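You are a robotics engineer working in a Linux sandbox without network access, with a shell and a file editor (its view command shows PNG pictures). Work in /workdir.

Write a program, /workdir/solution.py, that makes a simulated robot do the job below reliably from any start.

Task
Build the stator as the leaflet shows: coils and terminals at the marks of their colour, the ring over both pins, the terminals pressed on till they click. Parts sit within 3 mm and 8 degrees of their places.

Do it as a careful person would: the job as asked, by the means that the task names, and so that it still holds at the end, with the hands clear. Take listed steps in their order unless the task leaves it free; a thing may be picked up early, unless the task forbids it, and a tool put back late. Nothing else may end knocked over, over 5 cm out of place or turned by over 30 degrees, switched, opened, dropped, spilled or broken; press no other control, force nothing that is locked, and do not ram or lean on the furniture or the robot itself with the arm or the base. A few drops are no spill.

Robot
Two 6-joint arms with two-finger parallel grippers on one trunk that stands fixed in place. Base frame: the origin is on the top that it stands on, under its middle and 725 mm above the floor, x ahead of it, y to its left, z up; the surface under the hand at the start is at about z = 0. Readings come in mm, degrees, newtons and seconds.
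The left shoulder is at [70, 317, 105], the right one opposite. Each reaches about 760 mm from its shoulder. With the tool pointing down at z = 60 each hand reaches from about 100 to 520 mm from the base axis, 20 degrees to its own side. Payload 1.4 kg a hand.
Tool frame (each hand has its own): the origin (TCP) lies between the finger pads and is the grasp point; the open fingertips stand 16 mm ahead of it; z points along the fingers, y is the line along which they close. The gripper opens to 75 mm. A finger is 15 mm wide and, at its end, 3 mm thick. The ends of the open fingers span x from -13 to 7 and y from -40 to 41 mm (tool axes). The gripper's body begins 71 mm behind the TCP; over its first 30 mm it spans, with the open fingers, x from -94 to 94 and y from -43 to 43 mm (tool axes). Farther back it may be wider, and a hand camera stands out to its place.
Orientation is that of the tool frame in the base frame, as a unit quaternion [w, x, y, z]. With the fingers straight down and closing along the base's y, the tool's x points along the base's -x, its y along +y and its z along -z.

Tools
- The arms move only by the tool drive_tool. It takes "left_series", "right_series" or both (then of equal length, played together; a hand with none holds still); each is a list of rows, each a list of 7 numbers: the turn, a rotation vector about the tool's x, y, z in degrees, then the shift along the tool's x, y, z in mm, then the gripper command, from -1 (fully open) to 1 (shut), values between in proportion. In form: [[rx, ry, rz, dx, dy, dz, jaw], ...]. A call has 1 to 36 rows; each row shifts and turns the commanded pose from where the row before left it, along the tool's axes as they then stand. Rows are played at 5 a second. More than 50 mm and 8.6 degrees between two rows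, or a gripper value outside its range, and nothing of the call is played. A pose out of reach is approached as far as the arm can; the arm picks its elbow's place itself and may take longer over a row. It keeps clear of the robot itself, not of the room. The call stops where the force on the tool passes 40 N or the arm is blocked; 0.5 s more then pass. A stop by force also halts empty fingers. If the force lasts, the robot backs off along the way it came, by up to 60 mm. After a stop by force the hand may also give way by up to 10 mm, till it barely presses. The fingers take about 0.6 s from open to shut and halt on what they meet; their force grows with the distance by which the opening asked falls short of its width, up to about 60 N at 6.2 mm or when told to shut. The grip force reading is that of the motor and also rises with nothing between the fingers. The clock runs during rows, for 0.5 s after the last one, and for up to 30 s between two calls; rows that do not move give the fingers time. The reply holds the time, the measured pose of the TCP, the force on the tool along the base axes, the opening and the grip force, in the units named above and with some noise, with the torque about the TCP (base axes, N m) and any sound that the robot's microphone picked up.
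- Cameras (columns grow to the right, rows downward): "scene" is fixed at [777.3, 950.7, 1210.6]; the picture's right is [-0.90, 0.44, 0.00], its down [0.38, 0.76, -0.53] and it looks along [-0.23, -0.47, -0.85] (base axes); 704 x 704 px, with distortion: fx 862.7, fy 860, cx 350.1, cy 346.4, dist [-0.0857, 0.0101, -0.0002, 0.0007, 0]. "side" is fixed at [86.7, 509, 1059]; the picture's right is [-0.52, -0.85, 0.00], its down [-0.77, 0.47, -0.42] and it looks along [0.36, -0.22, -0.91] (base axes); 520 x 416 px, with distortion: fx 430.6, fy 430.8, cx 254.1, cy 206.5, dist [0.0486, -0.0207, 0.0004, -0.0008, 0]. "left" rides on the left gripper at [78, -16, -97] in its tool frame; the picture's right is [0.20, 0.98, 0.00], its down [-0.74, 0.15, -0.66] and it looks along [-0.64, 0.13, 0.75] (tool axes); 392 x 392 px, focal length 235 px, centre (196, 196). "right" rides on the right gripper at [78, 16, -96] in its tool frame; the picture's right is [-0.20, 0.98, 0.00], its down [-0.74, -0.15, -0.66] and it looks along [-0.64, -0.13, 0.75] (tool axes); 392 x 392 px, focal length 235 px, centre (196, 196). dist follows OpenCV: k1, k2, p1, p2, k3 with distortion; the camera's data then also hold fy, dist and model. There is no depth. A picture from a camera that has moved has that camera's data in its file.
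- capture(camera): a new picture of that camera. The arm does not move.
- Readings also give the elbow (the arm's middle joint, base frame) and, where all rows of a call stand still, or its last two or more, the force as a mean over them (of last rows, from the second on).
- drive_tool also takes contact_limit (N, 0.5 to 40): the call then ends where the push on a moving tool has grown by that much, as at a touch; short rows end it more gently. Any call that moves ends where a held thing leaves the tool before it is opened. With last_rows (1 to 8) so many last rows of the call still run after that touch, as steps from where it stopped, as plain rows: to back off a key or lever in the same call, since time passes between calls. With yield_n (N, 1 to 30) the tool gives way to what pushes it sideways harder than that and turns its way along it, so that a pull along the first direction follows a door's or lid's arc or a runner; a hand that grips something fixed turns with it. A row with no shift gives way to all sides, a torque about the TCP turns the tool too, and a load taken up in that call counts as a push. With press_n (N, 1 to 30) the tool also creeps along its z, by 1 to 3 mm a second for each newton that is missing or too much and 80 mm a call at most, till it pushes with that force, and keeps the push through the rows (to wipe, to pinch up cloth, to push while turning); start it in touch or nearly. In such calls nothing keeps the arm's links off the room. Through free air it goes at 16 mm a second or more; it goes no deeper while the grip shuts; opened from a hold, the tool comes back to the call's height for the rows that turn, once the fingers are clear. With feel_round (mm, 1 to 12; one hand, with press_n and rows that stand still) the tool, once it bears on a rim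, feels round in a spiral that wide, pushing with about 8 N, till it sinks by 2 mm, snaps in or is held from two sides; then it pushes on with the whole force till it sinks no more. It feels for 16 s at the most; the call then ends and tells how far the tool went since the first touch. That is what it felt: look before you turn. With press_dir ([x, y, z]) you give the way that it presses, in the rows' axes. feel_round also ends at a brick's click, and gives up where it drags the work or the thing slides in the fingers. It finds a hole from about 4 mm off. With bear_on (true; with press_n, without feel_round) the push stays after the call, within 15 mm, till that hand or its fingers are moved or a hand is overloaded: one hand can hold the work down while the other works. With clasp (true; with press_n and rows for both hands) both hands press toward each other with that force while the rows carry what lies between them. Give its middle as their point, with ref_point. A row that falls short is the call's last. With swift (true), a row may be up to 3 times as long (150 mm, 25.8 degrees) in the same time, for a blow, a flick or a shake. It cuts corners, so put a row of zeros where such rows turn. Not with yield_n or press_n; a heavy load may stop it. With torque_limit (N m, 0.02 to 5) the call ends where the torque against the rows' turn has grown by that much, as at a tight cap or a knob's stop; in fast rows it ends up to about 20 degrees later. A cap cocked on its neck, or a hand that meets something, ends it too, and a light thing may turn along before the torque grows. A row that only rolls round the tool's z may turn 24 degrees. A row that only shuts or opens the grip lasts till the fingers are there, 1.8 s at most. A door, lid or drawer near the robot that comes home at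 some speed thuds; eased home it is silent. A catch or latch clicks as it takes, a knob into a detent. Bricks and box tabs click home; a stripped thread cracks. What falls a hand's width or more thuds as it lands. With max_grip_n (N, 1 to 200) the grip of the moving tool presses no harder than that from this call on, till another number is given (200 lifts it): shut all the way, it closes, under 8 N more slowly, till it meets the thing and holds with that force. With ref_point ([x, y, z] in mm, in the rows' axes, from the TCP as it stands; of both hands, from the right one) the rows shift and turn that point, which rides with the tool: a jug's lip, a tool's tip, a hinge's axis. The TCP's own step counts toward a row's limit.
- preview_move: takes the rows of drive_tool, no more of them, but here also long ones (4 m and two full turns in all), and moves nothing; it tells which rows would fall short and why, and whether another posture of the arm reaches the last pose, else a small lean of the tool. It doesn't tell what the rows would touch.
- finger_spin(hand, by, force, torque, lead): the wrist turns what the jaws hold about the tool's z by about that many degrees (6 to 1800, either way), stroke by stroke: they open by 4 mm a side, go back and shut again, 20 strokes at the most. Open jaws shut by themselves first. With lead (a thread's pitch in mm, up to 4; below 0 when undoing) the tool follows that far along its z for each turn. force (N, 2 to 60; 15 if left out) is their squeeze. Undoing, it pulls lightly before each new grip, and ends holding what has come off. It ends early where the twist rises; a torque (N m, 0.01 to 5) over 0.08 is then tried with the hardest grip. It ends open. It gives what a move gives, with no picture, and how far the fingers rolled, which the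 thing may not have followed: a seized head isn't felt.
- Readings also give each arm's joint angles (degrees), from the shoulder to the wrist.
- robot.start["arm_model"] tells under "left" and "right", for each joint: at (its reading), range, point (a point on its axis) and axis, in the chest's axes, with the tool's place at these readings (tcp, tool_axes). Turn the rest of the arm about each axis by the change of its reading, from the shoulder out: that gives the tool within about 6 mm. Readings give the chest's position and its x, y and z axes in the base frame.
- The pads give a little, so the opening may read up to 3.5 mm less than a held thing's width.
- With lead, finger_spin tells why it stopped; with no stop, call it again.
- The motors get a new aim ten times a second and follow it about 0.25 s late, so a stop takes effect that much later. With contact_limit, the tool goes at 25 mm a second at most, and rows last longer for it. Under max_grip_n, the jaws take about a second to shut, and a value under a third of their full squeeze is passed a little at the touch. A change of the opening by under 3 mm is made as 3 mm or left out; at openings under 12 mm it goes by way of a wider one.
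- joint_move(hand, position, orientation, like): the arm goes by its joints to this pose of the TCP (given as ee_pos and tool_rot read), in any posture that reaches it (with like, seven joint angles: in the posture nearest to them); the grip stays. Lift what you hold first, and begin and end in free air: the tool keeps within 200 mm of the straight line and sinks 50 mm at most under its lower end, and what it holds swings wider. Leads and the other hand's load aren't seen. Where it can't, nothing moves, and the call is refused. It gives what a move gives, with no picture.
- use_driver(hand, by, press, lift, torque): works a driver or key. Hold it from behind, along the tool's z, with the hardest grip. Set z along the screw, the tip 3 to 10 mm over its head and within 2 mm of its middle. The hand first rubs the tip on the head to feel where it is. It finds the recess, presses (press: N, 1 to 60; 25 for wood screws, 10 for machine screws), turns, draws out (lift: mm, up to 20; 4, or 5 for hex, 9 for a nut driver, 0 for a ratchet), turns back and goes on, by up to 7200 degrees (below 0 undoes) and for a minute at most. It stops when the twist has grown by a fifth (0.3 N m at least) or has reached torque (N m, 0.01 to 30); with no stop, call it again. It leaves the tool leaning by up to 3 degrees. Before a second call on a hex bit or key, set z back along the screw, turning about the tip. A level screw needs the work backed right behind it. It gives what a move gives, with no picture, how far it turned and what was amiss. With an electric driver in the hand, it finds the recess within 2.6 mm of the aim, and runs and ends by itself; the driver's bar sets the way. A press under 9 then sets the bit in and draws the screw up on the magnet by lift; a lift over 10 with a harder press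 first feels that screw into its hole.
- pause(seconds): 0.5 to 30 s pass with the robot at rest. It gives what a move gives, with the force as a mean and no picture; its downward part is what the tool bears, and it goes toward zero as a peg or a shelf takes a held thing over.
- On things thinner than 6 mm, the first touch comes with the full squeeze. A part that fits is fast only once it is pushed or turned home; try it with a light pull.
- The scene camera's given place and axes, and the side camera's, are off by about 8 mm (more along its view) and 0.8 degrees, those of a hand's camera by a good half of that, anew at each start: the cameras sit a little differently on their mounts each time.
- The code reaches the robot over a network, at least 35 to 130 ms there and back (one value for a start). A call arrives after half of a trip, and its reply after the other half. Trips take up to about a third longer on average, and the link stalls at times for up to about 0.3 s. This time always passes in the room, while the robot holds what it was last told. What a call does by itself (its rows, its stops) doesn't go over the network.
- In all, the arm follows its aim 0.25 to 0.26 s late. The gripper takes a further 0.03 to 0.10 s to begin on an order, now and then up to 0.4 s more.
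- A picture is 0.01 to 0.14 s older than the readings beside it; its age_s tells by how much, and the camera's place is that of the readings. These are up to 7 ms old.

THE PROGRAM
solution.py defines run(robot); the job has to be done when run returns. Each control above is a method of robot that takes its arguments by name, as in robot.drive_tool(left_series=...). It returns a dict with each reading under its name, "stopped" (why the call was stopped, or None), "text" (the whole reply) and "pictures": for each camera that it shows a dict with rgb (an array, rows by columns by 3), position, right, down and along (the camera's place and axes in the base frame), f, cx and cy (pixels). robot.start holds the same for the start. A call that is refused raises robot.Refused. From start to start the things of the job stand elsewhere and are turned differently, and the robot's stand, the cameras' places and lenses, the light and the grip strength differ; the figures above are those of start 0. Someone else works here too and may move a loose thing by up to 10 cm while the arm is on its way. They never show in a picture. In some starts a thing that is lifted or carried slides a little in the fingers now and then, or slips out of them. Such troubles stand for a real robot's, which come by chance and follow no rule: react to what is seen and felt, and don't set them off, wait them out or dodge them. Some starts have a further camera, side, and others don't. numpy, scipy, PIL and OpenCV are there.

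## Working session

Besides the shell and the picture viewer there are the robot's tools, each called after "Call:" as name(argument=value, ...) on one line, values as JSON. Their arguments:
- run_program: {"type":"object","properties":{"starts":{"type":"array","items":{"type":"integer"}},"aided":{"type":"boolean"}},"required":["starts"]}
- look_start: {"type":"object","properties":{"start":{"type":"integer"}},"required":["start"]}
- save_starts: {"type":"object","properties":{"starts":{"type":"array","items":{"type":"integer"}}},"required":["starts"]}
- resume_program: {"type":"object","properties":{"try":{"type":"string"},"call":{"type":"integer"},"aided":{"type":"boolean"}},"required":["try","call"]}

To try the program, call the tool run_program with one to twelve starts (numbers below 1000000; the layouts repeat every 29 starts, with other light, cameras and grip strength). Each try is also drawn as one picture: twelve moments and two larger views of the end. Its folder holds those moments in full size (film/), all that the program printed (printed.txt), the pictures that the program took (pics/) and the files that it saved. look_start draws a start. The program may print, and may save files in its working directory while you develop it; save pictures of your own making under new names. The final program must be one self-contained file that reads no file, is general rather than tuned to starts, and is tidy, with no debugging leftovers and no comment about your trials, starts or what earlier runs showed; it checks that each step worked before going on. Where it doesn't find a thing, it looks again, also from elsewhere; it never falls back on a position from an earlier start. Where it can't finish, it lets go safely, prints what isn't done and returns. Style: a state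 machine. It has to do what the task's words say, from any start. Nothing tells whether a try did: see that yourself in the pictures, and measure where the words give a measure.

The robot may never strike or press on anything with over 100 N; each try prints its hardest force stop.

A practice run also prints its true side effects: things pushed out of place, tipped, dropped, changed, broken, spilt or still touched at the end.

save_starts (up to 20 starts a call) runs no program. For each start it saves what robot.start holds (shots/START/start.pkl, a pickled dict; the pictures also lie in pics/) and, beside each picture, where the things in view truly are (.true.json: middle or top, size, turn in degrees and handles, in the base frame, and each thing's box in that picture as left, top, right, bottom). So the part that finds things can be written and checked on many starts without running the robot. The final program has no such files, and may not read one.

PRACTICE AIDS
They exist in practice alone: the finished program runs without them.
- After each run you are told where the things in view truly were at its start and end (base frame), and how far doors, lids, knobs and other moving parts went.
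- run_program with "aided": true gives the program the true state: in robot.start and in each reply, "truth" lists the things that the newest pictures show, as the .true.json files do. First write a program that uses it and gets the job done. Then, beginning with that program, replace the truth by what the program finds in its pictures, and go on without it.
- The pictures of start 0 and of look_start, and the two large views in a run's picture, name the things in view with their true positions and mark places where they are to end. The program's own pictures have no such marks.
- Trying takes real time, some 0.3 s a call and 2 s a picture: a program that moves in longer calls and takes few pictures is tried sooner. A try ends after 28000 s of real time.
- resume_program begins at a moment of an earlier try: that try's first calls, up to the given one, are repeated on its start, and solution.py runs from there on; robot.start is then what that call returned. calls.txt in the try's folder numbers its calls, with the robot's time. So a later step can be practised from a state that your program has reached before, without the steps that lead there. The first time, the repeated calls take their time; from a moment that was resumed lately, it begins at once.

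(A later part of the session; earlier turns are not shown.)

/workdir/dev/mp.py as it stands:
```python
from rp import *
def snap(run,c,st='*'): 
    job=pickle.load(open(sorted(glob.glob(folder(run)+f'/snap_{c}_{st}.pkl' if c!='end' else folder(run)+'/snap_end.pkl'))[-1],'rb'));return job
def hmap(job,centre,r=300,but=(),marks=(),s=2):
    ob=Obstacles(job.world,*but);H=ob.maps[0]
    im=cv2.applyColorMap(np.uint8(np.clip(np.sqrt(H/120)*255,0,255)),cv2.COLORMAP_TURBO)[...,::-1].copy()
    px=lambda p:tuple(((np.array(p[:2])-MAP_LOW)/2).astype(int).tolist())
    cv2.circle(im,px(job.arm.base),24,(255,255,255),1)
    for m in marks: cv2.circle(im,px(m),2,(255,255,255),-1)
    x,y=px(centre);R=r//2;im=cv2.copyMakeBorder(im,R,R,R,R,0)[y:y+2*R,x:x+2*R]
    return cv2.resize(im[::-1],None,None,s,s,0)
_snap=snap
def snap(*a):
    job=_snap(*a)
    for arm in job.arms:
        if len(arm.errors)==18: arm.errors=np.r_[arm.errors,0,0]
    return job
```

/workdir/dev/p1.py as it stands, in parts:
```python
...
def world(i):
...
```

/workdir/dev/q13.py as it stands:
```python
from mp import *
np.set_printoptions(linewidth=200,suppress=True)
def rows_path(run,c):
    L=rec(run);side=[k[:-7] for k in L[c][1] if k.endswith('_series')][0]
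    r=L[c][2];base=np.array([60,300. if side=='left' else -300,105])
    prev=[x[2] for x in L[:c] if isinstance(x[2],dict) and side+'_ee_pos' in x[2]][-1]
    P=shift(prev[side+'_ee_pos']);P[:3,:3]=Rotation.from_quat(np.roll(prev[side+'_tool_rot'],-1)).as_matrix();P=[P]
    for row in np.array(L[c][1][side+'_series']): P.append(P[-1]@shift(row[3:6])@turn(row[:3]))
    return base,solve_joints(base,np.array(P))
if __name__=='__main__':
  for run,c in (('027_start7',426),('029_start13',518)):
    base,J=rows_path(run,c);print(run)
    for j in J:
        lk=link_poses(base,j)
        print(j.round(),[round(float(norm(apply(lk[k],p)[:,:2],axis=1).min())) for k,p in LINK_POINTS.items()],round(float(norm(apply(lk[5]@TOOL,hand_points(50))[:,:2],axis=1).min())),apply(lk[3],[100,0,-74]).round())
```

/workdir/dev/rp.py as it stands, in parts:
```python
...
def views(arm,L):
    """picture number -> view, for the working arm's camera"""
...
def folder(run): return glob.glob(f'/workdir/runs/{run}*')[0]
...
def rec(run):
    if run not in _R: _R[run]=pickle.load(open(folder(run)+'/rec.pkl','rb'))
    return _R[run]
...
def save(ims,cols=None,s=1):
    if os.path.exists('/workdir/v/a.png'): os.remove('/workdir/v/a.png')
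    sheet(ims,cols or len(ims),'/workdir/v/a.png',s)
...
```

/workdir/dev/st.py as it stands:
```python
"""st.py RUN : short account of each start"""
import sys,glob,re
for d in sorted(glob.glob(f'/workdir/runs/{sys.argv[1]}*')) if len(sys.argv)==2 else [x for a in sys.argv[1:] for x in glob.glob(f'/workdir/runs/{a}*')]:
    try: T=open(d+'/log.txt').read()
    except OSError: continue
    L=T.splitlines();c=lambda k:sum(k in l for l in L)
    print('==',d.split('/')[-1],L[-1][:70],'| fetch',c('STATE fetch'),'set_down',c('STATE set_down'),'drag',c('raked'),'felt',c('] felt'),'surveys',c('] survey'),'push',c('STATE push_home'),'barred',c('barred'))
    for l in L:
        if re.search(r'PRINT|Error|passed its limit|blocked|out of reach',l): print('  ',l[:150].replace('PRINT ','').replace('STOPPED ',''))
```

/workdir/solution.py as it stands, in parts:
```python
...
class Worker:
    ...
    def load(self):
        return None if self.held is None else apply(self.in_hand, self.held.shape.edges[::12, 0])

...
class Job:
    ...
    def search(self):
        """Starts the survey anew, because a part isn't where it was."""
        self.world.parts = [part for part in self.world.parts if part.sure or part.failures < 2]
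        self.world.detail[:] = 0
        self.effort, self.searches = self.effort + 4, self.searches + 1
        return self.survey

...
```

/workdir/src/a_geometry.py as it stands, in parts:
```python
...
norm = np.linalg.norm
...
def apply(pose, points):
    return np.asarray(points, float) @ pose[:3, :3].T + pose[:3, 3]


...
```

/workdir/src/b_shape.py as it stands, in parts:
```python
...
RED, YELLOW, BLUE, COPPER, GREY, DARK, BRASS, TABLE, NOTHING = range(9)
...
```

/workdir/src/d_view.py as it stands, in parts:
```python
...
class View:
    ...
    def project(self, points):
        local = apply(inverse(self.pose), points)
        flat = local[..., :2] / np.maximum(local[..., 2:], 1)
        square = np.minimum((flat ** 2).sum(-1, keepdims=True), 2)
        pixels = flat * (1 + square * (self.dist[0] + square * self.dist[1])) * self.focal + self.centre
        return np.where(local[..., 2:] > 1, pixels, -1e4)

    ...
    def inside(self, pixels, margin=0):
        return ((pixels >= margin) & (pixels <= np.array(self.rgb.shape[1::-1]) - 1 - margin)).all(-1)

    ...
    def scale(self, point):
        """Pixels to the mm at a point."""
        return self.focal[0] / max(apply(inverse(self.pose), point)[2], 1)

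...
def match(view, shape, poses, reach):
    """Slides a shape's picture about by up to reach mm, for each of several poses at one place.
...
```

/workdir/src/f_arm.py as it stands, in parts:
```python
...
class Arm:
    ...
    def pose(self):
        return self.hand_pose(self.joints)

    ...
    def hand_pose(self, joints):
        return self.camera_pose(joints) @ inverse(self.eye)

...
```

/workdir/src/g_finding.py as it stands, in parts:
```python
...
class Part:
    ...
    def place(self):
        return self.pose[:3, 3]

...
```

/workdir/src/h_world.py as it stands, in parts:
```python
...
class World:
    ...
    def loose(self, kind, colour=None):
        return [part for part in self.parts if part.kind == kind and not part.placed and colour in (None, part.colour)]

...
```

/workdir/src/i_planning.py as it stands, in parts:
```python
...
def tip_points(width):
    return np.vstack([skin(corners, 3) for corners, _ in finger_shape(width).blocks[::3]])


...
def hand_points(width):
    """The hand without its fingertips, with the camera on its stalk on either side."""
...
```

```bash
cd /workdir; cp dev/final_039.py solution.py; cd dev; python3 - <<'E'
import pickle,glob,re
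for f in sorted(glob.glob('/workdir/runs/039*/rec.pkl')):
    L=pickle.load(open(f,'rb'));n=0
    for i,(nm,kw,r) in enumerate(L):
        if isinstance(r,dict) and nm in('drive_tool','joint_move') and re.search('leant|blocked',r['text']):
            n+=1;print(f.split('/')[3],i,nm,[l for l in r['text'].splitlines() if re.search('leant|blocked',l)])
    print(f.split('/')[3],'contacts',n,'idle',L[-1][2].get('left_joint angles'),L[-1][2].get('right_joint angles'))
E
grep -h "PRINT\|TRACE\|Traceback" ../runs/039*/log.txt | cut -c1-160; python3 st.py 039
```

```text
039_start11 contacts 0 idle [-49.9, -28.4, 0.0, 105.5, 85.7, 89.9, -0.1] [25.3, -27.6, 0.0, 104.6, 86.1, 90.6, 0.7]
039_start12 contacts 0 idle [-50.4, -27.9, 0.0, 105.0, 86.0, 89.9, -0.2] [40.6, -27.9, 0.0, 104.9, 85.9, 90.2, -0.1]
039_start13 contacts 0 idle [-50.0, -27.9, 0.0, 105.0, 85.9, 90.2, -0.1] [7.5, -28.1, 0.0, 105.5, 85.3, 89.6, -0.5]
039_start153 contacts 0 idle [14.7, -28.1, 0.0, 105.0, 85.9, 89.8, -0.1] [-49.9, -28.2, 0.0, 105.3, 85.7, 90.1, -0.1]
039_start16 contacts 0 idle [-50.1, -28.2, 0.0, 105.2, 85.7, 90.1, -0.3] [-2.6, -27.9, 0.0, 104.8, 85.7, 90.2, 0.6]
039_start23 contacts 0 idle [-50.5, -28.4, 0.0, 105.3, 85.9, 89.8, -0.3] [38.8, -27.7, 0.0, 104.6, 86.0, 90.2, -0.2]
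039_start6 contacts 0 idle [-38.1, -27.7, 0.0, 105.1, 85.8, 90.3, 0.8] [-49.6, -27.9, 0.0, 105.1, 85.9, 90.0, 0.3]
039_start7 contacts 0 idle [-49.8, -28.1, 0.0, 105.2, 86.0, 90.2, 0.2] [-16.3, -28.0, 0.0, 105.2, 85.9, 89.7, -0.1]
[303 430s p63] PRINT Trouble in set_down: the yellow coil has slipped out
[752 999s p143] PRINT The stator is built.
[755 1013s p138] PRINT The stator is built.
[839 1119s p155] PRINT The stator is built.
[372 511s p74] PRINT Trouble in insert_coil: the blue coil has slipped out
[854 1124s p153] PRINT Trouble in set_down: the blue terminal has slipped out
[923 1199s p167] PRINT The stator is built.
[565 772s p103] PRINT Trouble in lay_ring: the ring has slipped out
[908 1198s p160] PRINT The stator is built.
[96 153s p27] PRINT Trouble in pick_up: something is under the fingers
[746 927s p137] PRINT Trouble in set_down: the red terminal isn't where it was
[884 1085s p159] PRINT Trouble in set_down: the blue terminal isn't where it was
[930 1132s p170] PRINT The stator is built.
[604 851s p114] PRINT Trouble in fetch: the yellow terminal isn't where it was
[696 987s p131] PRINT Trouble in make_room: there is no way to take the red terminal
[726 1023s p135] PRINT Trouble in make_room: there is no way to take the red terminal
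[731 1028s p136] PRINT Trouble in fetch: the red terminal isn't where it was
[736 1038s p137] PRINT Trouble in make_room: the red terminal isn't where it was
[740 1050s p138] PRINT Trouble in fetch: the red terminal isn't where it was
[745 1055s p139] PRINT Trouble in fetch: the red terminal isn't where it was
[750 1068s p140] PRINT Trouble in make_room: there is no way to take the red terminal
[981 1371s p174] PRINT The stator is built.
[299 376s p62] PRINT Trouble in insert_coil: a pose is out of reach
[381 472s p76] PRINT Trouble in fetch: the blue coil isn't where it was
[416 516s p82] PRINT Trouble in fetch: the blue coil isn't where it was
[773 985s p147] PRINT The stator is built.
== 039_start11 [754 1005s p143] end real 906 cpu 206 | fetch 24 set_down 8 drag 0 felt 0 surveys 6 push 0 barred 0
   [303 430s p63] Trouble in set_down: the yellow coil has slipped out
   [752 999s p143] The stator is built.
== 039_start12 [757 1020s p138] end real 954 cpu 205 | fetch 23 set_down 7 drag 0 felt 2 surveys 4 push 0 barred 0
   [95 158s p26] right hand out of reach, approached as far as the arm can: row 1 (row 1: the arm would meet the robot's body;  [1.5 1.4 4.8]
   [755 1013s p138] The stator is built.
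== 039_start13 [841 1126s p155] end real 991 cpu 223 | fetch 26 set_down 10 drag 0 felt 0 surveys 4 push 0 barred 0
   [839 1119s p155] The stator is built.
== 039_start153 [925 1206s p167] end real 1047 cpu 214 | fetch 30 set_down 12 drag 5 felt 0 surveys 6 push 0 barred 0
   [372 511s p74] Trouble in insert_coil: the blue coil has slipped out
   [854 1124s p153] Trouble in set_down: the blue terminal has slipped out
   [923 1199s p167] The stator is built.
== 039_start16 [910 1204s p160] end real 1024 cpu 200 | fetch 29 set_down 11 drag 3 felt 3 surveys 5 push 0 barred 0
   [565 772s p103] Trouble in lay_ring: the ring has slipped out
   [908 1198s p160] The stator is built.
== 039_start23 [932 1138s p170] end real 958 cpu 194 | fetch 30 set_down 11 drag 6 felt 0 surveys 7 push 0 barred 1
   [96 153s p27] Trouble in pick_up: something is under the fingers
   [746 927s p137] Trouble in set_down: the red terminal isn't where it was
   [884 1085s p159] Trouble in set_down: the blue terminal isn't where it was
   [930 1132s p170] The stator is built.
== 039_start6 [983 1377s p174] end real 1213 cpu 302 | fetch 38 set_down 11 drag 9 felt 0 surveys 6 push 0 barred 0
   [604 851s p114] Trouble in fetch: the yellow terminal isn't where it was
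   [696 987s p131] Trouble in make_room: there is no way to take the red terminal
   [726 1023s p135] Trouble in make_room: there is no way to take the red terminal
   [731 1028s p136] Trouble in fetch: the red terminal isn't where it was
   [736 1038s p137] Trouble in make_room: the red terminal isn't where it was
   [740 1050s p138] Trouble in fetch: the red terminal isn't where it was
   [745 1055s p139] Trouble in fetch: the red terminal isn't where it was
   [750 1068s p140] Trouble in make_room: there is no way to take the red terminal
   [981 1371s p174] The stator is built.
== 039_start7 [775 991s p147] end real 890 cpu 204 | fetch 26 set_down 8 drag 0 felt 0 surveys 5 push 0 barred 0
   [299 376s p62] Trouble in insert_coil: a pose is out of reach
   [381 472s p76] Trouble in fetch: the blue coil isn't where it was
   [416 516s p82] Trouble in fetch: the blue coil isn't where it was
   [773 985s p147] The stator is built.
```

```bash
cd /workdir/dev; cat lg; ./lg 039_start6 596 860 | grep -v "settle\|lower\|opened\|lifted\|  down\|bearing\|eased\|hold \|housing \|lined\|MEASURE\|STATE" | cut -c1-210 | head -70
```

```text
#!/bin/bash
# lg RUN from to [exclude]
awk -F'[][ ]' -v a=$2 -v b=$3 '$2>=a && $2<=b' /workdir/runs/$1*/log.txt | grep -v -E "${4:-settle|lower|STATE fetch|] housing}" | sed 's/stopped in row/row/; s/: the force on the tool changed by as much as was asked; the commanded pose now l[ie]*//' | cut -c1-170
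[596 841s p112] in [-1.5  0.5  0.3  0.3  0.3  0.2]
[600 844s p113] take yellow terminal [642.9 473.9   7.6] [-1.  0.  0.] 67.61 54.91 0.27 grasp 21 None 14.52 [333.6 171.2 -69.  -15.1 -16.6  94.8]
[604 851s p114] PRINT Trouble in fetch: the yellow terminal isn't where it was
[611 868s p117] survey [660. 436.   0.] 16 16
[611 868s p117] take yellow terminal [642.7 472.4   7.6] [ 1. -0.  0.] -105.92 39.97 0.11 grasp 21 None 14.49 [ 39.3  20.1 -53.7  71.7 -11.3 -87. ]
[614 874s p118] take yellow terminal [649.5 473.4   3.1] [ 1. -0.  0.] -169.75 47.25 0.20 grasp 21 None 18.26 [ 6.8 -1.  -4.8 10.   0.2  1. ]
[621 885s p118] shut 13.90 51.3 [-0.2  0.1  2.3]
[624 887s p119] in hand [2.2 0.8 1.7 0.1 0.1 0.1]
[631 898s p120] STOPPED row 5 (left hand) [-0.8  0.3 -0.3]
[636 904s p121] take yellow terminal [323.8 -33.2   7.6] [1. 0. 0.] 136.62 27.57 0.21 grasp 9 None 7.70 [  9.8   4.1  -2.9 -44.4  54.2  -2.1]
[640 910s p122] take yellow terminal [323.3 -33.9   7.6] [1. 0. 0.] 129.30 48.72 0.35 grasp 9 None 6.14 [-0.5 -0.7 -0.  -0.   0.  -0. ]
[646 918s p122] shut 13.90 51.2 [ 1.  -0.7  2.1]
[649 920s p123] in hand [ 0.8  0.1  0.4 -0.1 -0.1  0.1]
[657 930s p124] STOPPED row 5 (left hand) [ 0.3 -0.4  0.3]
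[662 935s p125] take yellow terminal [427.3  91.2  14. ] [ 0. -0.  1.] 165.35 29.91 0.65 grasp 3 0 0.76 [ 5.8 -2.7  0.2 13.2 31.4 -4.7]
[666 940s p126] take yellow terminal [425.5  92.3  14. ] [0. 0. 1.] 0.21 42.18 0.41 grasp 3 0 -0.76 [-1.9  1.  -0.  -0.  -0.1  4.9]
[672 956s p126] shut 13.90 51.1 [0.2 0.3 1.9]
[675 958s p127] in hand [-1.4 -0.1 -2.   0.   1.2 -0. ]
[679 962s p128] ring 312.85 319.81 [-0.1 -0.   0.7 -0.2  0.1  0. ]
[682 965s p129] ring 311.55 310.03 [-0.2 -0.1  0.8  0.3 -0.1  0.1]
[684 968s p129] in [ 0.3  0.6  1.8  0.2 -0.7 -0.1]
[686 973s p129] pressed [ 1.   0.7  1.7  1.9  0.7 -0.3] 0
[688 978s p129] pressed [ 0.4  0.7  0.6  2.1  1.2 -0.2] 1
[692 981s p130] drag red terminal [704.1 395.3   4.3] [-64.2 -27.8   0. ] [717.4 403.2  17.9] [  4.6  69.2  32.4  43.9   1.9 -86. ]
[696 987s p131] PRINT Trouble in make_room: there is no way to take the red terminal
[700 998s p132] drag red terminal [700.1 395.3   7.6] [-54.8 -43.5   0. ] [711.4 413.6  17.4] [ 16.4  67.7  37.5  37.5 -11.8  77.4]
[703 1001s p133] drag red terminal [702.5 395.3   7.6] [-54.8 -43.5   0. ] [713.8 413.6  17.4] [ 16.3  69.   34.9  38.8 -11.8  77.5]
[712 1011s p133]   raked [-17.5 -11.   -6.5   0.   -0.8   0.5] [ 4.7  1.9 -0.8]
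[714 1013s p133]   raked [-38.2 -27.9  -2.3  -0.1   0.2  -0.1] [ 1.8  0.8 -0.3]
[716 1014s p133]   raked [-57.  -42.8   0.2  -0.1   0.1  -0.1] [2.2 1.1 0.4]
[723 1020s p134] drag red terminal [692.3 370.8   7.6] [-56.4 -41.5   0. ] [708.5 387.2  18.4] [10.6 67.4 33.6 48.6  3.4 95.8]
[726 1023s p135] PRINT Trouble in make_room: there is no way to take the red terminal
[731 1028s p136] PRINT Trouble in fetch: the red terminal isn't where it was
[733 1030s p136] drag red terminal [720.7 381.    7.6] [-64.9 -26.2   0. ] [733.3 388.5  17.4] [  3.2  69.6  34.2  37.8   2.  -86.2]
[736 1038s p137] PRINT Trouble in make_room: the red terminal isn't where it was
[740 1050s p138] PRINT Trouble in fetch: the red terminal isn't where it was
[745 1055s p139] PRINT Trouble in fetch: the red terminal isn't where it was
[747 1061s p139] drag red terminal [692.7 367.9   7.6] [-56.5 -41.3   0. ] [709.  384.3  18.4] [10.3 67.5 33.5 48.6  3.4 95.8]
[750 1068s p140] PRINT Trouble in make_room: there is no way to take the red terminal
[755 1072s p141] drag red terminal [696.3 371.5   7.6] [-56.3 -41.6   0. ] [707.1 383.   17.9] [  1.3  67.9  35.   43.6   8.8 -76.9]
[758 1079s p142] drag red terminal [697.6 369.9   7.6] [-56.4 -41.4   0. ] [712.8 387.8  17.9] [12.3 66.4 37.9 41.2 -3.6 86.2]
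[768 1095s p142]   raked [-16.9 -10.1  -4.7   0.1  -0.8   0.1] [3.1 1.  0.7]
[770 1097s p142]   raked [-38.3 -25.8  -5.1  -0.1   0.1  -0.1] [2.2 0.3 0. ]
[772 1099s p142]   raked [-57.2 -40.6   0.6  -0.2  -0.1  -0.1] [ 3.6  0.6 -1.2]
[779 1104s p143] drag red terminal [683.7 344.4   7.6] [-58.  -39.2   0. ] [695.8 355.6  18.4] [ -0.9  67.5  33.4  49.5   7.8 -76.4]
[782 1112s p144] drag red terminal [686.2 348.4   7.6] [-57.7 -39.6   0. ] [702.9 364.6  18.4] [  1.5  65.5  37.4  46.7   1.2 -86.5]
[791 1123s p144]   raked [-14.7  -9.6  -4.3   0.2  -1.2  -0.1] [2.4 0.1 0.3]
[793 1124s p144]   raked [-35.3 -22.8  -1.7   0.   -0.9  -0.1] [ 3.6  0.1 -0.2]
[795 1126s p144]   raked [-53.  -35.3   1.2  -0.1  -1.3  -0.1] [ 5.2  0.6 -0.8]
[802 1132s p145] take red terminal [641.6 321.5   7.6] [1. 0. 0.] 156.71 18.21 0.24 grasp 23 None 15.62 [ 49.3  28.  -65.9 -61.  -69.4 115.7]
[805 1138s p146] take red terminal [645.8 325.4   2.8] [1. 0. 0.] -131.49 29.87 0.29 grasp 23 None 14.07 [ 4.1  3.8 -5.   0.8 -0.6 -0.7]
[812 1147s p146] shut 13.60 50.9 [ 1.2 -0.4  2.1]
[815 1149s p147] in hand [-0.1  1.   0.8  0.2  0.5  0.2]
[827 1164s p149] take red terminal [322.5 -21.5   6.2] [1. 0. 0.] 152.88 11.03 0.32 grasp 9 None 7.41 [ 10.6  10.    3.9 -51.8  61.8  -0.9]
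[830 1171s p150] take red terminal [319.8 -24.6   7.6] [1. 0. 0.] 132.46 34.27 0.38 grasp 9 None 5.85 [-2.7 -3.   1.3 -0.   0.1  0.6]
[836 1178s p150] shut 13.90 51.2 [0.8 0.7 1. ]
[839 1180s p151] in hand [ 2.   0.1 -0.2 -0.1 -0.2  0.1]
[847 1190s p152] STOPPED row 5 (left hand) [-0.4 -0.2  0. ]
[852 1195s p153] take red terminal [428.4  90.9  14. ] [0. 0. 1.] 165.49 26.56 0.67 grasp 3 0 0.76 [ 5.5 -2.7 -0.6 12.9 31.1 -4.5]
[856 1200s p154] take red terminal [429.4  92.1  10. ] [-0.  0.  1.] 155.44 32.76 0.55 grasp 3 0 -0.75 [ 0.8  1.4 -4.1 -0.6 -0.7 -0.1]
```

```bash
cd /workdir/dev; ./lg 039_start7 280 440 | grep -v "opened\|lifted\|  down\|bearing\|eased\|lower" | cut -c1-220 | head -70
```

```text
[281 355s p59] STOPPED row 5 (right hand) [-0.1 -0.7 -0.3]
[286 359s p60] take yellow coil [  43.7 -622.8   24.8] [-0. -0.  1.] -140.31 99.39 0.00 grasp 11 0 8.00 [-11.7 -17.7  21.5  60.6  -4.3  81.1]
[290 367s p61] take yellow coil [  44.8 -623.1   25.8] [-0. -0.  1.] -138.91 134.05 0.00 grasp 11 0 6.47 [ 1.2 -0.5  0.8  0.4  0.2  1.4]
[290 367s p61] STATE pick_up
[296 374s p61] shut 17.90 51. [-0.8 -0.6  1.2]
[299 376s p62] hold 138.91 [-0.5 -0.2  1.8 -0.1  0.1  0. ] 17.90
[299 376s p62] in hand [-0.4 -0.2  1.8 -0.1  0.1  0. ]
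[299 376s p62] STATE insert_coil
[299 376s p62] PRINT Trouble in insert_coil: a pose is out of reach
[299 376s p62] STATE recover
[302 378s p63] hold 135.05 [-0.1  0.   0.3 -0.1  0.3 -0.2] 17.90
[302 378s p63] STATE set_down
[306 384s p64] hold 124.85 [-0.1 -0.1  0.3  0.  -0.2  0.5] 17.90
[310 388s p64] STOPPED row 5 (right hand) [-0.3 -1.6 -0.3]
[315 393s p65] take yellow coil [  27.3 -634.8   24.9] [ 0. -0.  1.] 60.09 111.71 0.00 grasp 13 0 9.57 [ 0.7  0.5 -1.4  4.8  8.4 -0.2]
[319 397s p66] take yellow coil [  28.5 -635.    24.9] [0. 0. 1.] 60.52 131.49 0.00 grasp 13 0 8.06 [ 1.4 -0.4  0.   0.1  0.3  0.4]
[319 397s p66] STATE pick_up
[325 404s p66] shut 17.90 50.6 [-0.6 -0.4  1.6]
[328 406s p67] hold 154.75 [-1.3 -0.4  0.   1.   0.2  0.3] 17.90
[328 406s p67] in hand [-1.7 -0.4 -1.2  1.   0.2  0.3]
[328 406s p67] STATE insert_coil
[332 411s p68] hold 115.35 [-0.3 -0.1  0.2  0.1 -0.7  0.2] 17.90
[338 421s p69] hold 65.70 [ 0.  -0.   0.6 -0.1  0.7 -0.1] 17.90
[338 421s p69] lined up [ 0.3 -0.4 34.6 -0.6 -0.3  0.4]
[340 423s p69] in [ 0.4 -0.4  4.  -0.3 -0.   0.1]
[343 426s p69] STATE check_seat
[344 426s p70] MEASURE yellow coil [-0.4  0.1 -0.   0.  -0.2  0.5] [113, 64, 26, 0, 0, 0]
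[344 426s p70] take blue coil [ 304.4 -161.7   23.8] [ 0. -0.  1.] -178.87 163.67 0.00 grasp 13 2 0.50 [141.  140.1 -25.4   0.    1.6   1.2]
[348 430s p71] take blue coil [ 302.2 -160.3   24.8] [-0. -0.  1.] -179.11 124.93 0.00 grasp 13 2 -0.98 [-2.3  1.3  1.  -0.  -0.3 -0.2]
[348 430s p71] STATE pick_up
[354 438s p71] shut 17.90 51.1 [ 0.1 -0.2  2.2]
[357 439s p72] hold 146.08 [-0.7 -0.2 -0.8  0.2 -0.3 -0.4] 17.90
[357 439s p72] in hand [-1.2 -0.2 -1.4  0.2 -0.3 -0.4]
[357 439s p72] STATE insert_coil
[361 447s p73] hold 153.59 [-0.1 -0.   0.1  0.1  0.4  0.2] 17.90
[369 456s p74] hold 68.27 [-0.  -0.   0.   0.1  0.1  0.1] 17.90
[370 459s p74] lined up [-0.6 -0.  34.4  0.  -0.  -0.1]
[372 461s p74] STOPPED row 5 (right hand) [-1.3  0.1 -0.7]
[372 461s p74] in [ 0.   1.1 26.7  0.2 -0.2 -0. ]
[373 462s p74] leant [ 0.5  0.7  9.3  0.2 -0.2 -0.1]
[376 466s p74] STATE check_seat
[377 466s p75] MEASURE blue coil [ 0.2  0.  -0.1 -0.1  0.3  0.6] [85, 86, 0, 0, 0, 0]
[381 472s p76] PRINT Trouble in fetch: the blue coil isn't where it was
[381 472s p76] STATE recover
[383 480s p76] take blue coil [ 178.2 -479.2   29.5] [0. 0. 1.] -90.76 258.83 0.00 grasp 13 0 0.53 [-216.7   64.5  -19.4   -0.3   -0.    19.5]
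[386 483s p77] take blue coil [ 177.3 -480.6   30.3] [-0. -0.  1.] -90.52 133.67 0.00 grasp 13 0 -0.99 [-0.6 -1.8  0.8  0.5  0.3  0.2]
[386 483s p77] STATE pick_up
[392 491s p77] shut 17.90 51.2 [ 0.6 -0.4  0.7]
[395 493s p78] hold 129.85 [-0.7  0.3  0.2 -0.9 -0.3 -0.1] 17.90
[395 493s p78] in hand [-0.8  0.3 -0.5 -0.9 -0.3 -0.1]
[395 493s p78] STATE insert_coil
[399 496s p79] hold 92.55 [-0.5 -0.3  0.5  0.1 -0.   0.2] 17.90
[405 503s p80] hold 48.57 [-0.2 -0.1  0.6 -0.2  1.3  0. ] 17.90
[405 503s p80] lined up [-0.  -0.1 35.3 -1.3  0.2  0.1]
[407 506s p80] STOPPED row 5 (right hand) [ 1.   0.3 -1.5]
[407 506s p80] in [ 0.8  0.3 24.9 -0.9  0.2 -0. ]
[408 507s p80] leant [-0.  -0.1 11.7 -0.5  0.1 -0. ]
[411 510s p80] STATE check_seat
[412 510s p81] MEASURE blue coil [-0.2  0.1 -0.3 -0.4  0.4  0.1] [86, 79, 0, 0, 0, 0]
[416 516s p82] PRINT Trouble in fetch: the blue coil isn't where it was
[416 516s p82] STATE recover
[421 527s p83] take blue coil [ 359.9 -482.7   16.8] [-0.8  0.6  0. ] 117.11 129.65 0.00 grasp 152 None 26.12 [ 17.7  14.  -29.3   3.8  -1.1  76.3]
[424 531s p84] take blue coil [ 359.7 -481.3   17.7] [-0.8  0.6  0. ] 117.36 103.99 0.00 grasp 152 None 24.56 [-0.   1.3  0.9  0.3  0.4 -0. ]
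[424 531s p84] STATE pick_up
[430 548s p84] shut 50.30 51.1 [ 0.2 -0.4  0.1]
[433 550s p85] hold 134.85 [-1.1 -0.1  2.   0.1  0.7 -0.1] 50.30
[433 550s p85] in hand [-1.1 -0.1  1.2  0.1  0.7 -0.1]
[433 550s p85] STATE set_down
[437 555s p86] hold 94.44 [-0.3  0.1  0.3  0.  -0.4  0.1] 50.30
```

```bash
cd /workdir/dev; cat > q20.py <<'E'
from mp import *
run='039_start7';L=rec(run)
for f in sorted(glob.glob(folder(run)+'/snap_*_fetch.pkl'),key=lambda f:int(f.split('_')[-2])):
    job=pickle.load(open(f,'rb'))
    print(f.split('_')[-2],job.part,job.part.place.round(),[(p.place.round().tolist(),p.pose[2,:3].round(1).tolist(),round(p.detail,1)) for p in job.world.loose('coil',BLUE) if p.place[1]<-400 and p.place[0]>250])
    if int(f.split('_')[-2])>430: break
job=snap(run,'end');V=views(job.arm,L);ims=[]
for p,v in V.items():
    if p>84: break
    px=v.project(np.array([380,-505,20.]))
    if v.inside(px,10):
        x,y=px.round().astype(int);r=int(90*v.scale(np.array([380,-505,20.])))
        im=cv2.resize(np.pad(np.uint8(v.rgb),((r,r),(r,r),(0,0)))[y:y+2*r,x:x+2*r],(180,180));cv2.putText(im,str(p),(3,16),0,.6,(255,0,255),2);ims.append(im)
save(ims[-32:],8)
E
python3 q20.py
```

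```text
49 red coil [  42. -467.   24.] [([390.0, -533.0, 26.0], [0.0, -0.0, 1.0], np.float64(0.5))]
75 red coil [186. -51.  26.] [([390.0, -533.0, 26.0], [0.0, -0.0, 1.0], np.float64(0.5))]
106 red coil [ 340. -369.   26.] [([390.0, -533.0, 26.0], [0.0, -0.0, 1.0], np.float64(0.5))]
134 red coil [  90. -151.   29.] [([390.0, -533.0, 26.0], [0.0, -0.0, 1.0], np.float64(0.5))]
167 yellow coil [ 177. -546.   30.] [([390.0, -533.0, 26.0], [0.0, -0.0, 1.0], np.float64(0.5))]
197 yellow coil [ 172. -180.   27.] [([390.0, -533.0, 26.0], [0.0, -0.0, 1.0], np.float64(0.5)), ([510.0, -806.0, 23.0], [-0.6, 0.0, 0.8], np.float64(0.7))]
226 yellow coil [346. -41.  26.] [([390.0, -533.0, 26.0], [0.0, -0.0, 1.0], np.float64(0.5)), ([510.0, -806.0, 23.0], [-0.6, 0.0, 0.8], np.float64(0.7))]
261 yellow coil [  45. -510.   18.] [([390.0, -533.0, 26.0], [0.0, -0.0, 1.0], np.float64(0.5)), ([510.0, -806.0, 23.0], [-0.6, 0.0, 0.8], np.float64(0.7))]
286 yellow coil [  44. -623.   25.] [([390.0, -533.0, 26.0], [0.0, -0.0, 1.0], np.float64(0.5)), ([510.0, -806.0, 23.0], [-0.6, 0.0, 0.8], np.float64(0.7))]
315 yellow coil [  27. -635.   25.] [([390.0, -533.0, 26.0], [0.0, -0.0, 1.0], np.float64(0.5)), ([510.0, -806.0, 23.0], [-0.6, 0.0, 0.8], np.float64(0.7))]
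344 blue coil [ 304. -162.   24.] [([390.0, -533.0, 26.0], [0.0, -0.0, 1.0], np.float64(0.5)), ([510.0, -806.0, 23.0], [-0.6, 0.0, 0.8], np.float64(0.7))]
377 blue coil [ 390. -533.   26.] [([390.0, -533.0, 26.0], [0.0, -0.0, 1.0], np.float64(0.5)), ([510.0, -806.0, 23.0], [-0.6, 0.0, 0.8], np.float64(0.7))]
383 blue coil [ 178. -479.   29.] [([464.0, -857.0, 26.0], [0.0, -0.0, 1.0], np.float64(0.7)), ([350.0, -494.0, 24.0], [-0.6, -0.0, 0.8], np.float64(1.8)), ([454.0, -802.0, 48.0], [-0.1, -0.7, 0.7], np.float64(0.8))]
412 blue coil [ 464. -857.   26.] [([464.0, -857.0, 26.0], [0.0, -0.0, 1.0], np.float64(0.7)), ([350.0, -494.0, 24.0], [-0.6, -0.0, 0.8], np.float64(1.8)), ([454.0, -802.0, 48.0], [-0.1, -0.7, 0.7], np.float64(0.8))]
418 blue coil [ 350. -494.   24.] [([350.0, -494.0, 24.0], [-0.6, -0.0, 0.8], np.float64(1.8))]
446 blue coil [  28. -637.   17.] []
```

View /workdir/v/a.png

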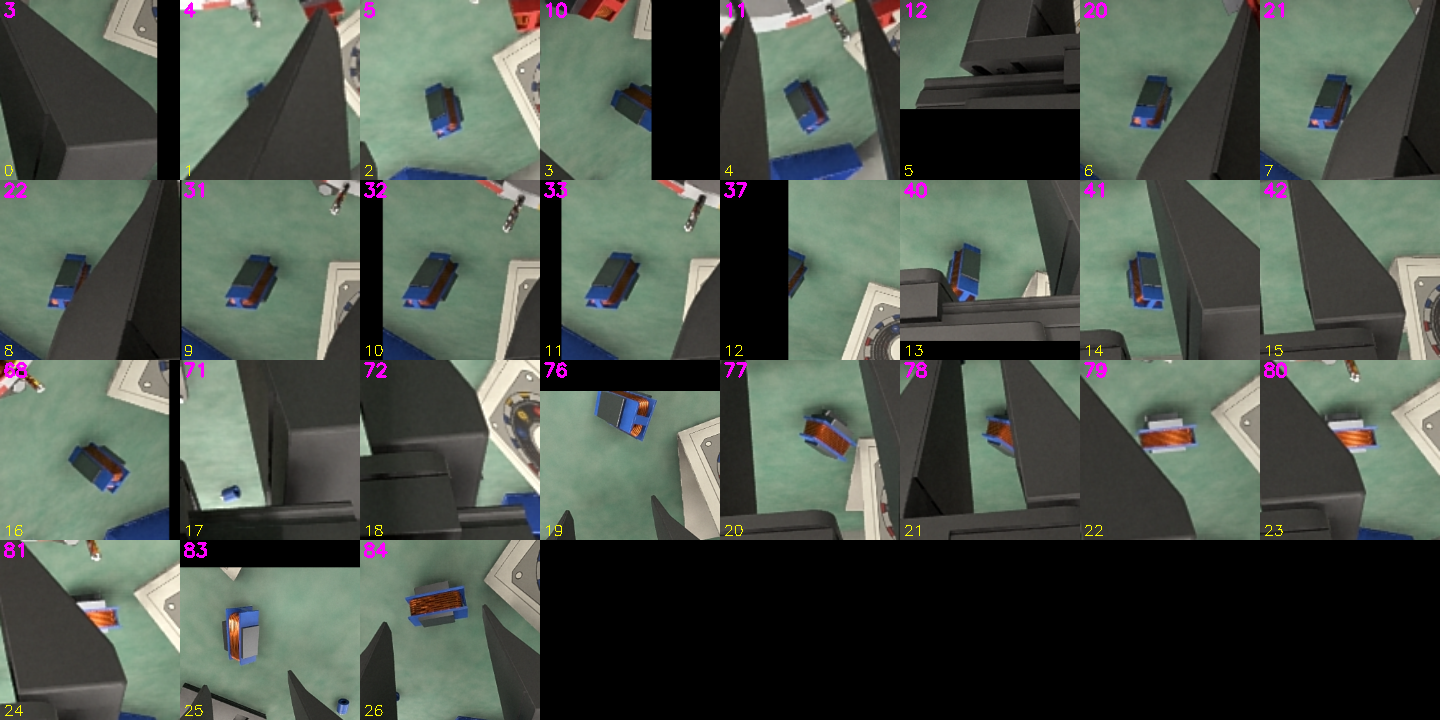

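```bash
cd /workdir/dev; python3 - <<'E'
from q13 import *
run='039_start7';L=rec(run);job=snap(run,377,'fetch');arm=job.arm
for c in range(374,383):
    print(c,L[c][0],list(L[c][1]),L[c][2].get('time_s'),L[c][2].get('stopped'),[l for l in L[c][2]['text'].splitlines() if l.startswith('heard')])
    if L[c][0]=='drive_tool' and c>377:
        base,J=rows_path(run,c)
        for j in J:
            h=arm.hand_pose(j);P=np.vstack([apply(h,hand_points(70)),apply(h,tip_points(70))]);d=P-[398,-525,26]
            print('   ',j.round(),h[:3,3].round(),'low',P[:,2].min().round(),'dist',norm(d,axis=1).min().round())
E
```

```text
374 drive_tool ['right_series'] 464.0 None []
375 preview_move ['right_series'] None None []
376 drive_tool ['right_series'] 465.6 None []
377 capture ['camera'] None None []
378 joint_move ['hand', 'position', 'orientation', 'like'] 467.2 None []
379 preview_move ['right_series'] None None []
380 drive_tool ['right_series'] 472.1 None []
    [ 17. -19. 122.  76.   4. 104.] [ 257. -281.  117.] low 101.0 dist 258.0
    [ 14. -16. 118.  76.   4.  99.] [ 270. -289.  127.] low 110.0 dist 254.0
    [ 11. -13. 113.  77.   4.  94.] [ 282. -298.  136.] low 119.0 dist 251.0
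    [  8. -10. 109.  78.   3.  89.] [ 294. -308.  144.] low 127.0 dist 246.0
    [  5.  -6. 105.  78.   3.  84.] [ 306. -319.  152.] low 134.0 dist 233.0
    [  2.  -3. 100.  79.   3.  78.] [ 317. -331.  158.] low 140.0 dist 220.0
    [-1. -0. 96. 80.  3. 73.] [ 327. -344.  164.] low 146.0 dist 208.0
    [-4.  3. 92. 80.  3. 68.] [ 337. -357.  169.] low 150.0 dist 196.0
    [-7.  6. 88. 81.  3. 63.] [ 346. -372.  173.] low 154.0 dist 185.0
    [-10.   9.  83.  81.   3.  57.] [ 355. -387.  176.] low 157.0 dist 175.0
    [-13.  12.  79.  82.   3.  52.] [ 362. -403.  179.] low 160.0 dist 166.0
    [-16.  15.  75.  83.   3.  47.] [ 369. -419.  180.] low 161.0 dist 158.0
    [-19.  18.  70.  83.   3.  42.] [ 375. -437.  181.] low 162.0 dist 151.0
    [-22.  21.  66.  84.   3.  37.] [ 380. -455.  181.] low 162.0 dist 145.0
    [-25.  24.  62.  84.   2.  31.] [ 383. -474.  180.] low 161.0 dist 142.0
    [-28.  27.  57.  85.   2.  26.] [ 386. -493.  179.] low 160.0 dist 140.0
    [-31.  30.  53.  86.   2.  21.] [ 387. -513.  177.] low 158.0 dist 139.0
    [-34.  33.  49.  86.   2.  16.] [ 388. -533.  174.] low 156.0 dist 133.0
    [-34.  36.  50.  85.   2.  16.] [ 392. -536.  146.] low 128.0 dist 105.0
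    [-34.  40.  51.  84.   2.  16.] [ 395. -537.  117.] low 101.0 dist 78.0
    [-34.  43.  53.  82.   2.  16.] [ 397. -538.   88.] low 72.0 dist 52.0
    [-34.  43.  53.  82.   2.  16.] [ 397. -538.   88.] low 72.0 dist 52.0
381 capture ['camera'] None None []
382 preview_move ['right_series'] None None []
```

```bash
cd /workdir/dev; python3 - <<'E'
import pickle,glob,re,collections
C=collections.Counter();ex={}
for f in sorted(glob.glob('/workdir/runs/03[3-9]*/rec.pkl')):
    L=pickle.load(open(f,'rb'))
    for i,(nm,kw,r) in enumerate(L):
        if isinstance(r,dict) and nm!='preview_move':
            for l in r.get('text','').splitlines():
                if re.match(r'(time_s|left_|right_|chest)',l): continue
                k=re.sub(r'-?\d+(\.\d+)?','#',l).replace('left','S').replace('right','S')[:150];C[k]+=1;ex[k]=(f.split('/')[3],i)
for k,n in C.most_common(): print(n,k,ex[k])
E
```

```text
10138 S joints allow a turn about the tool's z of: [#, #] ('039_start7', 775)
4133 taken ('039_start7', 773)
1361 stops so far: # ('034_start23', 958)
246 stopped in row # (S hand): the force on the tool changed by as much as was asked; the commanded pose now lies on the row's line, as far along as the t ('039_start7', 707)
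78 heard: snap ('039_start7', 761)
12 stopped in row # (S hand): the held thing S the tool; the commanded pose is now the measured one ('039_start16', 565)
12 the S tool went since the first touch: [#, #, #] ('039_start16', 360)
9 stopped in row # (S hand): it sank and bears again, or is held from two sides; the commanded pose is now the measured one ('039_start16', 360)
3 the S forearm leant on something, up to # N ('034_start23', 8)
3 stopped in row # (S hand): the arm was blocked; the commanded pose is now the measured one ('034_start23', 8)
1 stopped (S hand): the held thing S the tool; the commanded pose is now the measured one ('034_start24', 499)
1 S hand out of reach, approached as far as the arm can: row # (row #: the arm would meet the robot's body; short by # mm and # degrees) ('039_start12', 95)
```

```bash
cd /workdir/dev; for r in 039_start16 039_start23 039_start153; do echo == $r; grep -E "drag |PRINT|take .*terminal" ../runs/$r/log.txt | awk -F'[][ ]' '$2>560' | cut -c1-135 | head -32; done
```

```text
== 039_start16
[565 772s p103] PRINT Trouble in lay_ring: the ring has slipped out
[629 855s p116] take yellow terminal [ 656.2 -454.5    7.6] [ 1.  0. -0.] -165.45 37.31 0.47 grasp 6 None 20.08 [ 41.5 -18.4 -66.3 -49.
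[632 860s p117] take yellow terminal [ 657.5 -454.2    4.4] [ 1.  0. -0.] 146.95 35.39 0.57 grasp 6 None 18.52 [ 1.3  0.4 -3.2 -0.1 -0.
[655 884s p120] take yellow terminal [ 320.  -493.4    7.6] [ 1. -0.  0.] 78.90 30.45 0.58 grasp 4 None 7.33 [ 1.9 -1.4 -4.2 -0.2 -4.5 
[659 888s p121] take yellow terminal [ 321.1 -493.6    7.6] [1. 0. 0.] -74.69 31.28 0.44 grasp 4 None 5.83 [ 1.  -0.2  0.   0.2 -0.  -0
[682 914s p124] take yellow terminal [ 316.  -493.6   14. ] [ 0. -0.  1.] 0.65 24.31 0.33 grasp 2 7 0.76 [  6.2   0.2   6.9 -10.2  21.5
[685 918s p125] take yellow terminal [ 315.5 -493.    14. ] [-0. -0.  1.] -7.18 40.36 0.25 grasp 2 7 -0.76 [-0.4  0.4  0.  -0.   0.   2
[716 957s p130] take red terminal [ 547.7 -595.5    7.6] [ 1. -0. -0.] 18.84 8.47 0.18 grasp 13 None 11.90 [ 205.3 -282.4  -89.1   12.7
[720 965s p131] take red terminal [ 547.6 -599.6    7.6] [1. 0. 0.] -172.16 32.56 0.25 grasp 13 None 10.28 [-0.3 -4.2 -0.   0.  -0.3  2
[742 993s p134] take red terminal [ 317.3 -493.1    7.6] [ 1. -0.  0.] 118.61 43.29 0.35 grasp 9 None 7.36 [ -3.8  -5.3  -4.   11.6 -13
[746 998s p135] take red terminal [ 317.6 -491.9    7.6] [ 1. -0.  0.] 129.19 36.89 0.45 grasp 9 None 5.85 [ 0.2  1.3 -0.  -0.2 -0.2 -1
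[769 1024s p138] take red terminal [ 316.9 -492.1   14. ] [ 0. -0.  1.] -4.80 37.54 0.71 grasp 3 0 0.77 [ 2.1 -8.2  1.  33.4  4.6 -4.6]
[773 1029s p139] take red terminal [ 316.5 -490.3   14. ] [ 0. -0.  1.] -4.79 27.07 0.71 grasp 3 0 -0.76 [-0.3  1.8 -0.  -0.1 -0.   0. 
[798 1060s p143] drag blue terminal [ 697.7 -307.4    7.6] [-67.8 -17.3   0. ] [ 712.1 -301.7   17.9] [ -4.5  62.6  45.2  35.8   2.8 -9
[802 1066s p144] drag blue terminal [ 699.1 -307.2    3.2] [-67.8 -17.4   0. ] [ 713.5 -301.5   17.9] [ -4.5  63.2  44.1  36.4   2.8 -9
[822 1084s p145] take blue terminal [ 648.4 -314.1    7.6] [-1.  0.  0.] 159.36 18.48 0.40 grasp 24 None 16.72 [ 43.4  36.3 -60.8 -72.5
[825 1091s p146] take blue terminal [ 650.6 -313.2    3.3] [1. 0. 0.] -110.04 33.43 0.41 grasp 24 None 15.14 [ 2.2  0.7 -4.3  0.2 -0.1 
[848 1116s p149] take blue terminal [ 315.5 -493.3    7.6] [ 1. -0.  0.] 23.49 23.47 0.50 grasp 4 None 7.41 [ -6.4   5.4   1.1 -13.6 -4
[851 1122s p150] take blue terminal [ 317.4 -496.6    7.6] [1. 0. 0.] -77.02 32.66 0.48 grasp 4 None 5.83 [ 1.8 -3.4  0.   0.1 -0.1  1.
[873 1151s p153] take blue terminal [ 314.5 -493.1   10. ] [0.2 0.  1. ] -167.39 7.06 0.35 grasp 2 7 0.66 [  6.9   1.3   1.3 -12.2  31.
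[876 1154s p154] take blue terminal [ 315.2 -492.3   14. ] [-0. -0.  1.] 0.16 26.01 0.62 grasp 2 7 -0.76 [-1.1  0.3  3.8  2.1 -9.  -2.5
[908 1198s p160] PRINT The stator is built.
== 039_start23
[604 765s p114] take yellow terminal [ 619.7 -414.1    7.6] [1. 0. 0.] 50.50 38.00 0.17 grasp 21 None 15.97 [ 195.8 -162.4  -67.9   32.
[608 773s p115] take yellow terminal [ 619.8 -412.9    7.6] [1. 0. 0.] 56.40 31.39 0.07 grasp 21 None 14.35 [ 0.1  1.1 -0.   0.  -0.   
[630 799s p118] take yellow terminal [311.2 -16.5   7.6] [-1. -0. -0.] -136.46 43.92 0.05 grasp 4 None 7.64 [ 5.4 -6.3 -2.1  5.9  7.   
[634 802s p119] take yellow terminal [306.4 -12.6   7.6] [ 1. -0.  0.] 18.88 46.41 0.03 grasp 4 None 6.24 [-18.3  15.5   0.    0.2   0.
[637 810s p120] take yellow terminal [308.6 -15.1   7.6] [ 1. -0. -0.] 101.94 47.30 0.32 grasp 4 None 6.11 [ 2.2 -2.5 -0.  -0.1 -0.1  0
[660 836s p123] take yellow terminal [ 314.8 -491.8   14. ] [-0.  0.  1.] -0.15 24.64 0.26 grasp 2 7 0.76 [ 4.   1.7  1.9 -9.9 21.4  9.
[664 839s p124] take yellow terminal [ 315.3 -491.2   14. ] [-0.  0.  1.] 1.05 34.35 0.13 grasp 2 7 -0.76 [ 0.5  0.6  0.  -0.   0.1  1.
[693 872s p129] take red terminal [ 542.  -574.8    7.6] [ 1.  0. -0.] -159.68 22.38 0.40 grasp 10 None 12.49 [ 50.7  -7.4 -58.8 -47.3 
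[696 876s p130] take red terminal [ 543.5 -573.5    7.6] [1. 0. 0.] -144.88 22.89 0.49 grasp 10 None 10.93 [ 1.4  1.1 -0.   0.   0.   2
[719 899s p133] take red terminal [ 317.7 -491.9    7.6] [ 1. -0.  0.] 80.05 22.05 0.60 grasp 4 None 7.34 [ -1.4   0.8  -4.7  -0.9 -19.
[723 902s p134] take red terminal [ 318.2 -492.9    7.6] [ 1. -0.  0.] 80.40 18.36 0.65 grasp 4 None 5.83 [ 0.5 -1.2  0.  -0.1  0.   0.
[746 927s p137] PRINT Trouble in set_down: the red terminal isn't where it was
[753 932s p140] take red terminal [ 314.7 -492.    14. ] [ 0. -0.  1.] -0.32 3.74 0.11 grasp 2 23 0.74 [ 28.9  -2.4 -54.4   0.3  14.5  
[756 934s p141] take red terminal [ 314.1 -491.8   14. ] [-0.  0.  1.] 0.26 15.89 0.23 grasp 2 23 -0.76 [-0.5  0.1 -0.   0.   0.   0.6]
[786 974s p146] drag blue terminal [ 708.6 -458.1    7.6] [-70.   -1.6   0. ] [ 728.3 -455.3   17.1] [-17.2  68.   40.3  27.3   3.3 -88
[789 982s p147] drag blue terminal [ 709.4 -458.1    7.6] [-70.   -1.6   0. ] [ 729.  -455.2   17.1] [-17.2  68.3  39.6  27.7   3.3 -88
[809 998s p148] drag blue terminal [ 664.5 -443.8    7.6] [-50.9  48.1   0. ] [ 675.  -458.5   18.8] [-10.2  68.   30.9  52.6  -1.   85
[812 1006s p149] drag blue terminal [ 665.2 -445.6    7.6] [-50.8  48.2   0. ] [ 677.6 -460.8   18.4] [-8.8 67.4 33.9 47.  -7.6 76.3]
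[832 1024s p151] take blue terminal [ 637.7 -405.7    7.6] [ 1. -0.  0.] -71.29 31.04 0.21 grasp 24 None 16.74 [ 47.1 -23.4 -62.2  62.3
[835 1030s p152] take blue terminal [ 637.4 -408.6    7.6] [1. 0. 0.] -143.09 32.87 0.26 grasp 24 None 15.14 [-0.3 -3.  -0.   0.  -0.1 
[858 1055s p155] take blue terminal [ 317.  -490.9    7.6] [1. 0. 0.] -138.79 28.01 0.46 grasp 4 None 7.41 [ -5.2   8.4   2.2 -13.1 -48
[861 1060s p156] take blue terminal [ 317.3 -493.     7.6] [1. 0. 0.] -148.17 22.54 0.60 grasp 4 None 5.83 [ 0.2 -2.2 -0.  -0.1  0.   0
[884 1085s p159] PRINT Trouble in set_down: the blue terminal isn't where it was
[895 1092s p163] take blue terminal [ 316.1 -491.4   14. ] [-0.  0.  1.] -7.91 1.15 0.16 grasp 2 7 0.74 [ 31.2  -4.7 -69.2  -0.   14.5 
[898 1094s p164] take blue terminal [ 315.4 -490.4   14. ] [-0. -0.  1.] 0.34 29.42 0.27 grasp 2 7 -0.77 [-0.8  1.1 -0.  -0.   0.1 -1.7
[930 1132s p170] PRINT The stator is built.
== 039_start153
[588 785s p111] drag ring [668.7 553.7   0. ] [-119.    15.4    0. ] [646.1 553.3  18.8] [ 20.5  65.7  34.2  46.7  -1.  -97. ]
[591 793s p112] drag ring [672.1 551.9   0.1] [-118.9   15.9    0. ] [649.5 551.6  18.8] [ 20.3  67.3  31.1  48.2  -1.  -97. ]
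[676 887s p124] take yellow terminal [  44.  -103.3    7.6] [ 1. -0.  0.] 72.11 38.34 0.26 grasp 16 None 11.73 [-27.2  -3.3 -64.2  -5.7
[679 889s p125] take yellow terminal [  44.6 -104.3    7.6] [ 1. -0.  0.] 22.52 61.29 0.45 grasp 16 None 10.22 [ 0.6 -1.1  0.   0.   0.
[701 918s p128] take yellow terminal [270.5 387.9   7.6] [ 1. -0.  0.] 46.12 56.82 0.53 grasp 4 None 7.32 [ -6.4  -7.7  -3.3  37.5 -44.
[705 922s p129] take yellow terminal [272.4 388.8   7.6] [ 1.  0. -0.] -77.39 52.64 0.51 grasp 4 None 5.77 [ 1.9  0.9  0.   0.1 -0.  -0
[727 948s p132] take yellow terminal [268.4 391.8  14. ] [-0.  0.  1.] -0.30 40.73 0.36 grasp 0 0 0.53 [-1.1 -3.6  6.2 35.5 -6.4 -0.3]
[730 951s p133] take yellow terminal [269.6 391.7  14. ] [-0.  0.  1.] 0.84 41.79 0.42 grasp 0 0 -1.00 [ 1.2 -0.1 -0.   0.1 -0.   1.1]
[755 984s p137] take red terminal [-51.2 115.2   7.6] [ 1. -0.  0.] 130.65 41.05 0.28 grasp 17 None 11.87 [-368.3 -110.6  -89.9    4.4 
[759 992s p138] take red terminal [-50.3 113.9   7.6] [ 1. -0.  0.] 115.57 42.55 0.26 grasp 17 None 10.22 [ 0.9 -1.3  0.  -0.   0.   0.
[781 1020s p141] take red terminal [ 147.8 -116.1    7.6] [1. 0. 0.] 126.06 56.76 0.23 grasp 4 None 7.38 [  10.7    4.1   -3.3  -42.9  
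[785 1028s p142] take red terminal [ 149.7 -114.5    7.6] [1. 0. 0.] 143.87 20.74 0.40 grasp 4 None 5.77 [ 1.9  1.5 -0.  -0.  -0.  -0.5
[805 1062s p145] take red terminal [267.1 392.4  14. ] [-0.  0.  1.] 0.15 18.52 0.30 grasp 0 0 0.53 [-1.9 -2.3 -2.3 35.4 -6.2  0.1]
[809 1065s p146] take red terminal [267.8 392.9  14. ] [0. 0. 1.] 4.08 29.50 0.47 grasp 0 0 -1.00 [ 0.7  0.5 -0.   0.1 -0.   3.9]
[835 1100s p150] take blue terminal [221.1 -31.4   7.6] [-1. -0.  0.] -89.42 50.75 0.29 grasp 15 None 11.33 [-126.2 -273.3  -89.5    1.
[839 1105s p151] take blue terminal [220.2 -31.4   7.6] [-1. -0. -0.] -136.66 47.51 0.25 grasp 15 None 9.77 [-0.9 -0.  -0.   0.   0.   
[854 1124s p153] PRINT Trouble in set_down: the blue terminal has slipped out
[862 1129s p156] take blue terminal [278.4 382.5   7.6] [-1.  0.  0.] -132.62 29.10 0.37 grasp 9 None 7.31 [ 33.7  -7.6 -54.3 -15.2  -0
[865 1132s p157] take blue terminal [278.1 380.6   7.6] [-1.  0.  0.] -133.92 32.27 0.48 grasp 9 None 5.79 [-0.3 -2.1  0.   0.  -0.   1
[886 1156s p160] take blue terminal [264.9 389.8  14. ] [0. 0. 1.] 4.55 72.88 0.52 grasp 0 0 0.54 [ 4.4 -4.3  0.5 28.1 36.2  4.3]
[890 1160s p161] take blue terminal [263.1 388.9  14. ] [ 0. -0.  1.] 4.47 39.65 0.75 grasp 0 0 -1.00 [-1.9 -0.8  0.  -0.   0.  -0.1]
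[923 1199s p167] PRINT The stator is built.
```

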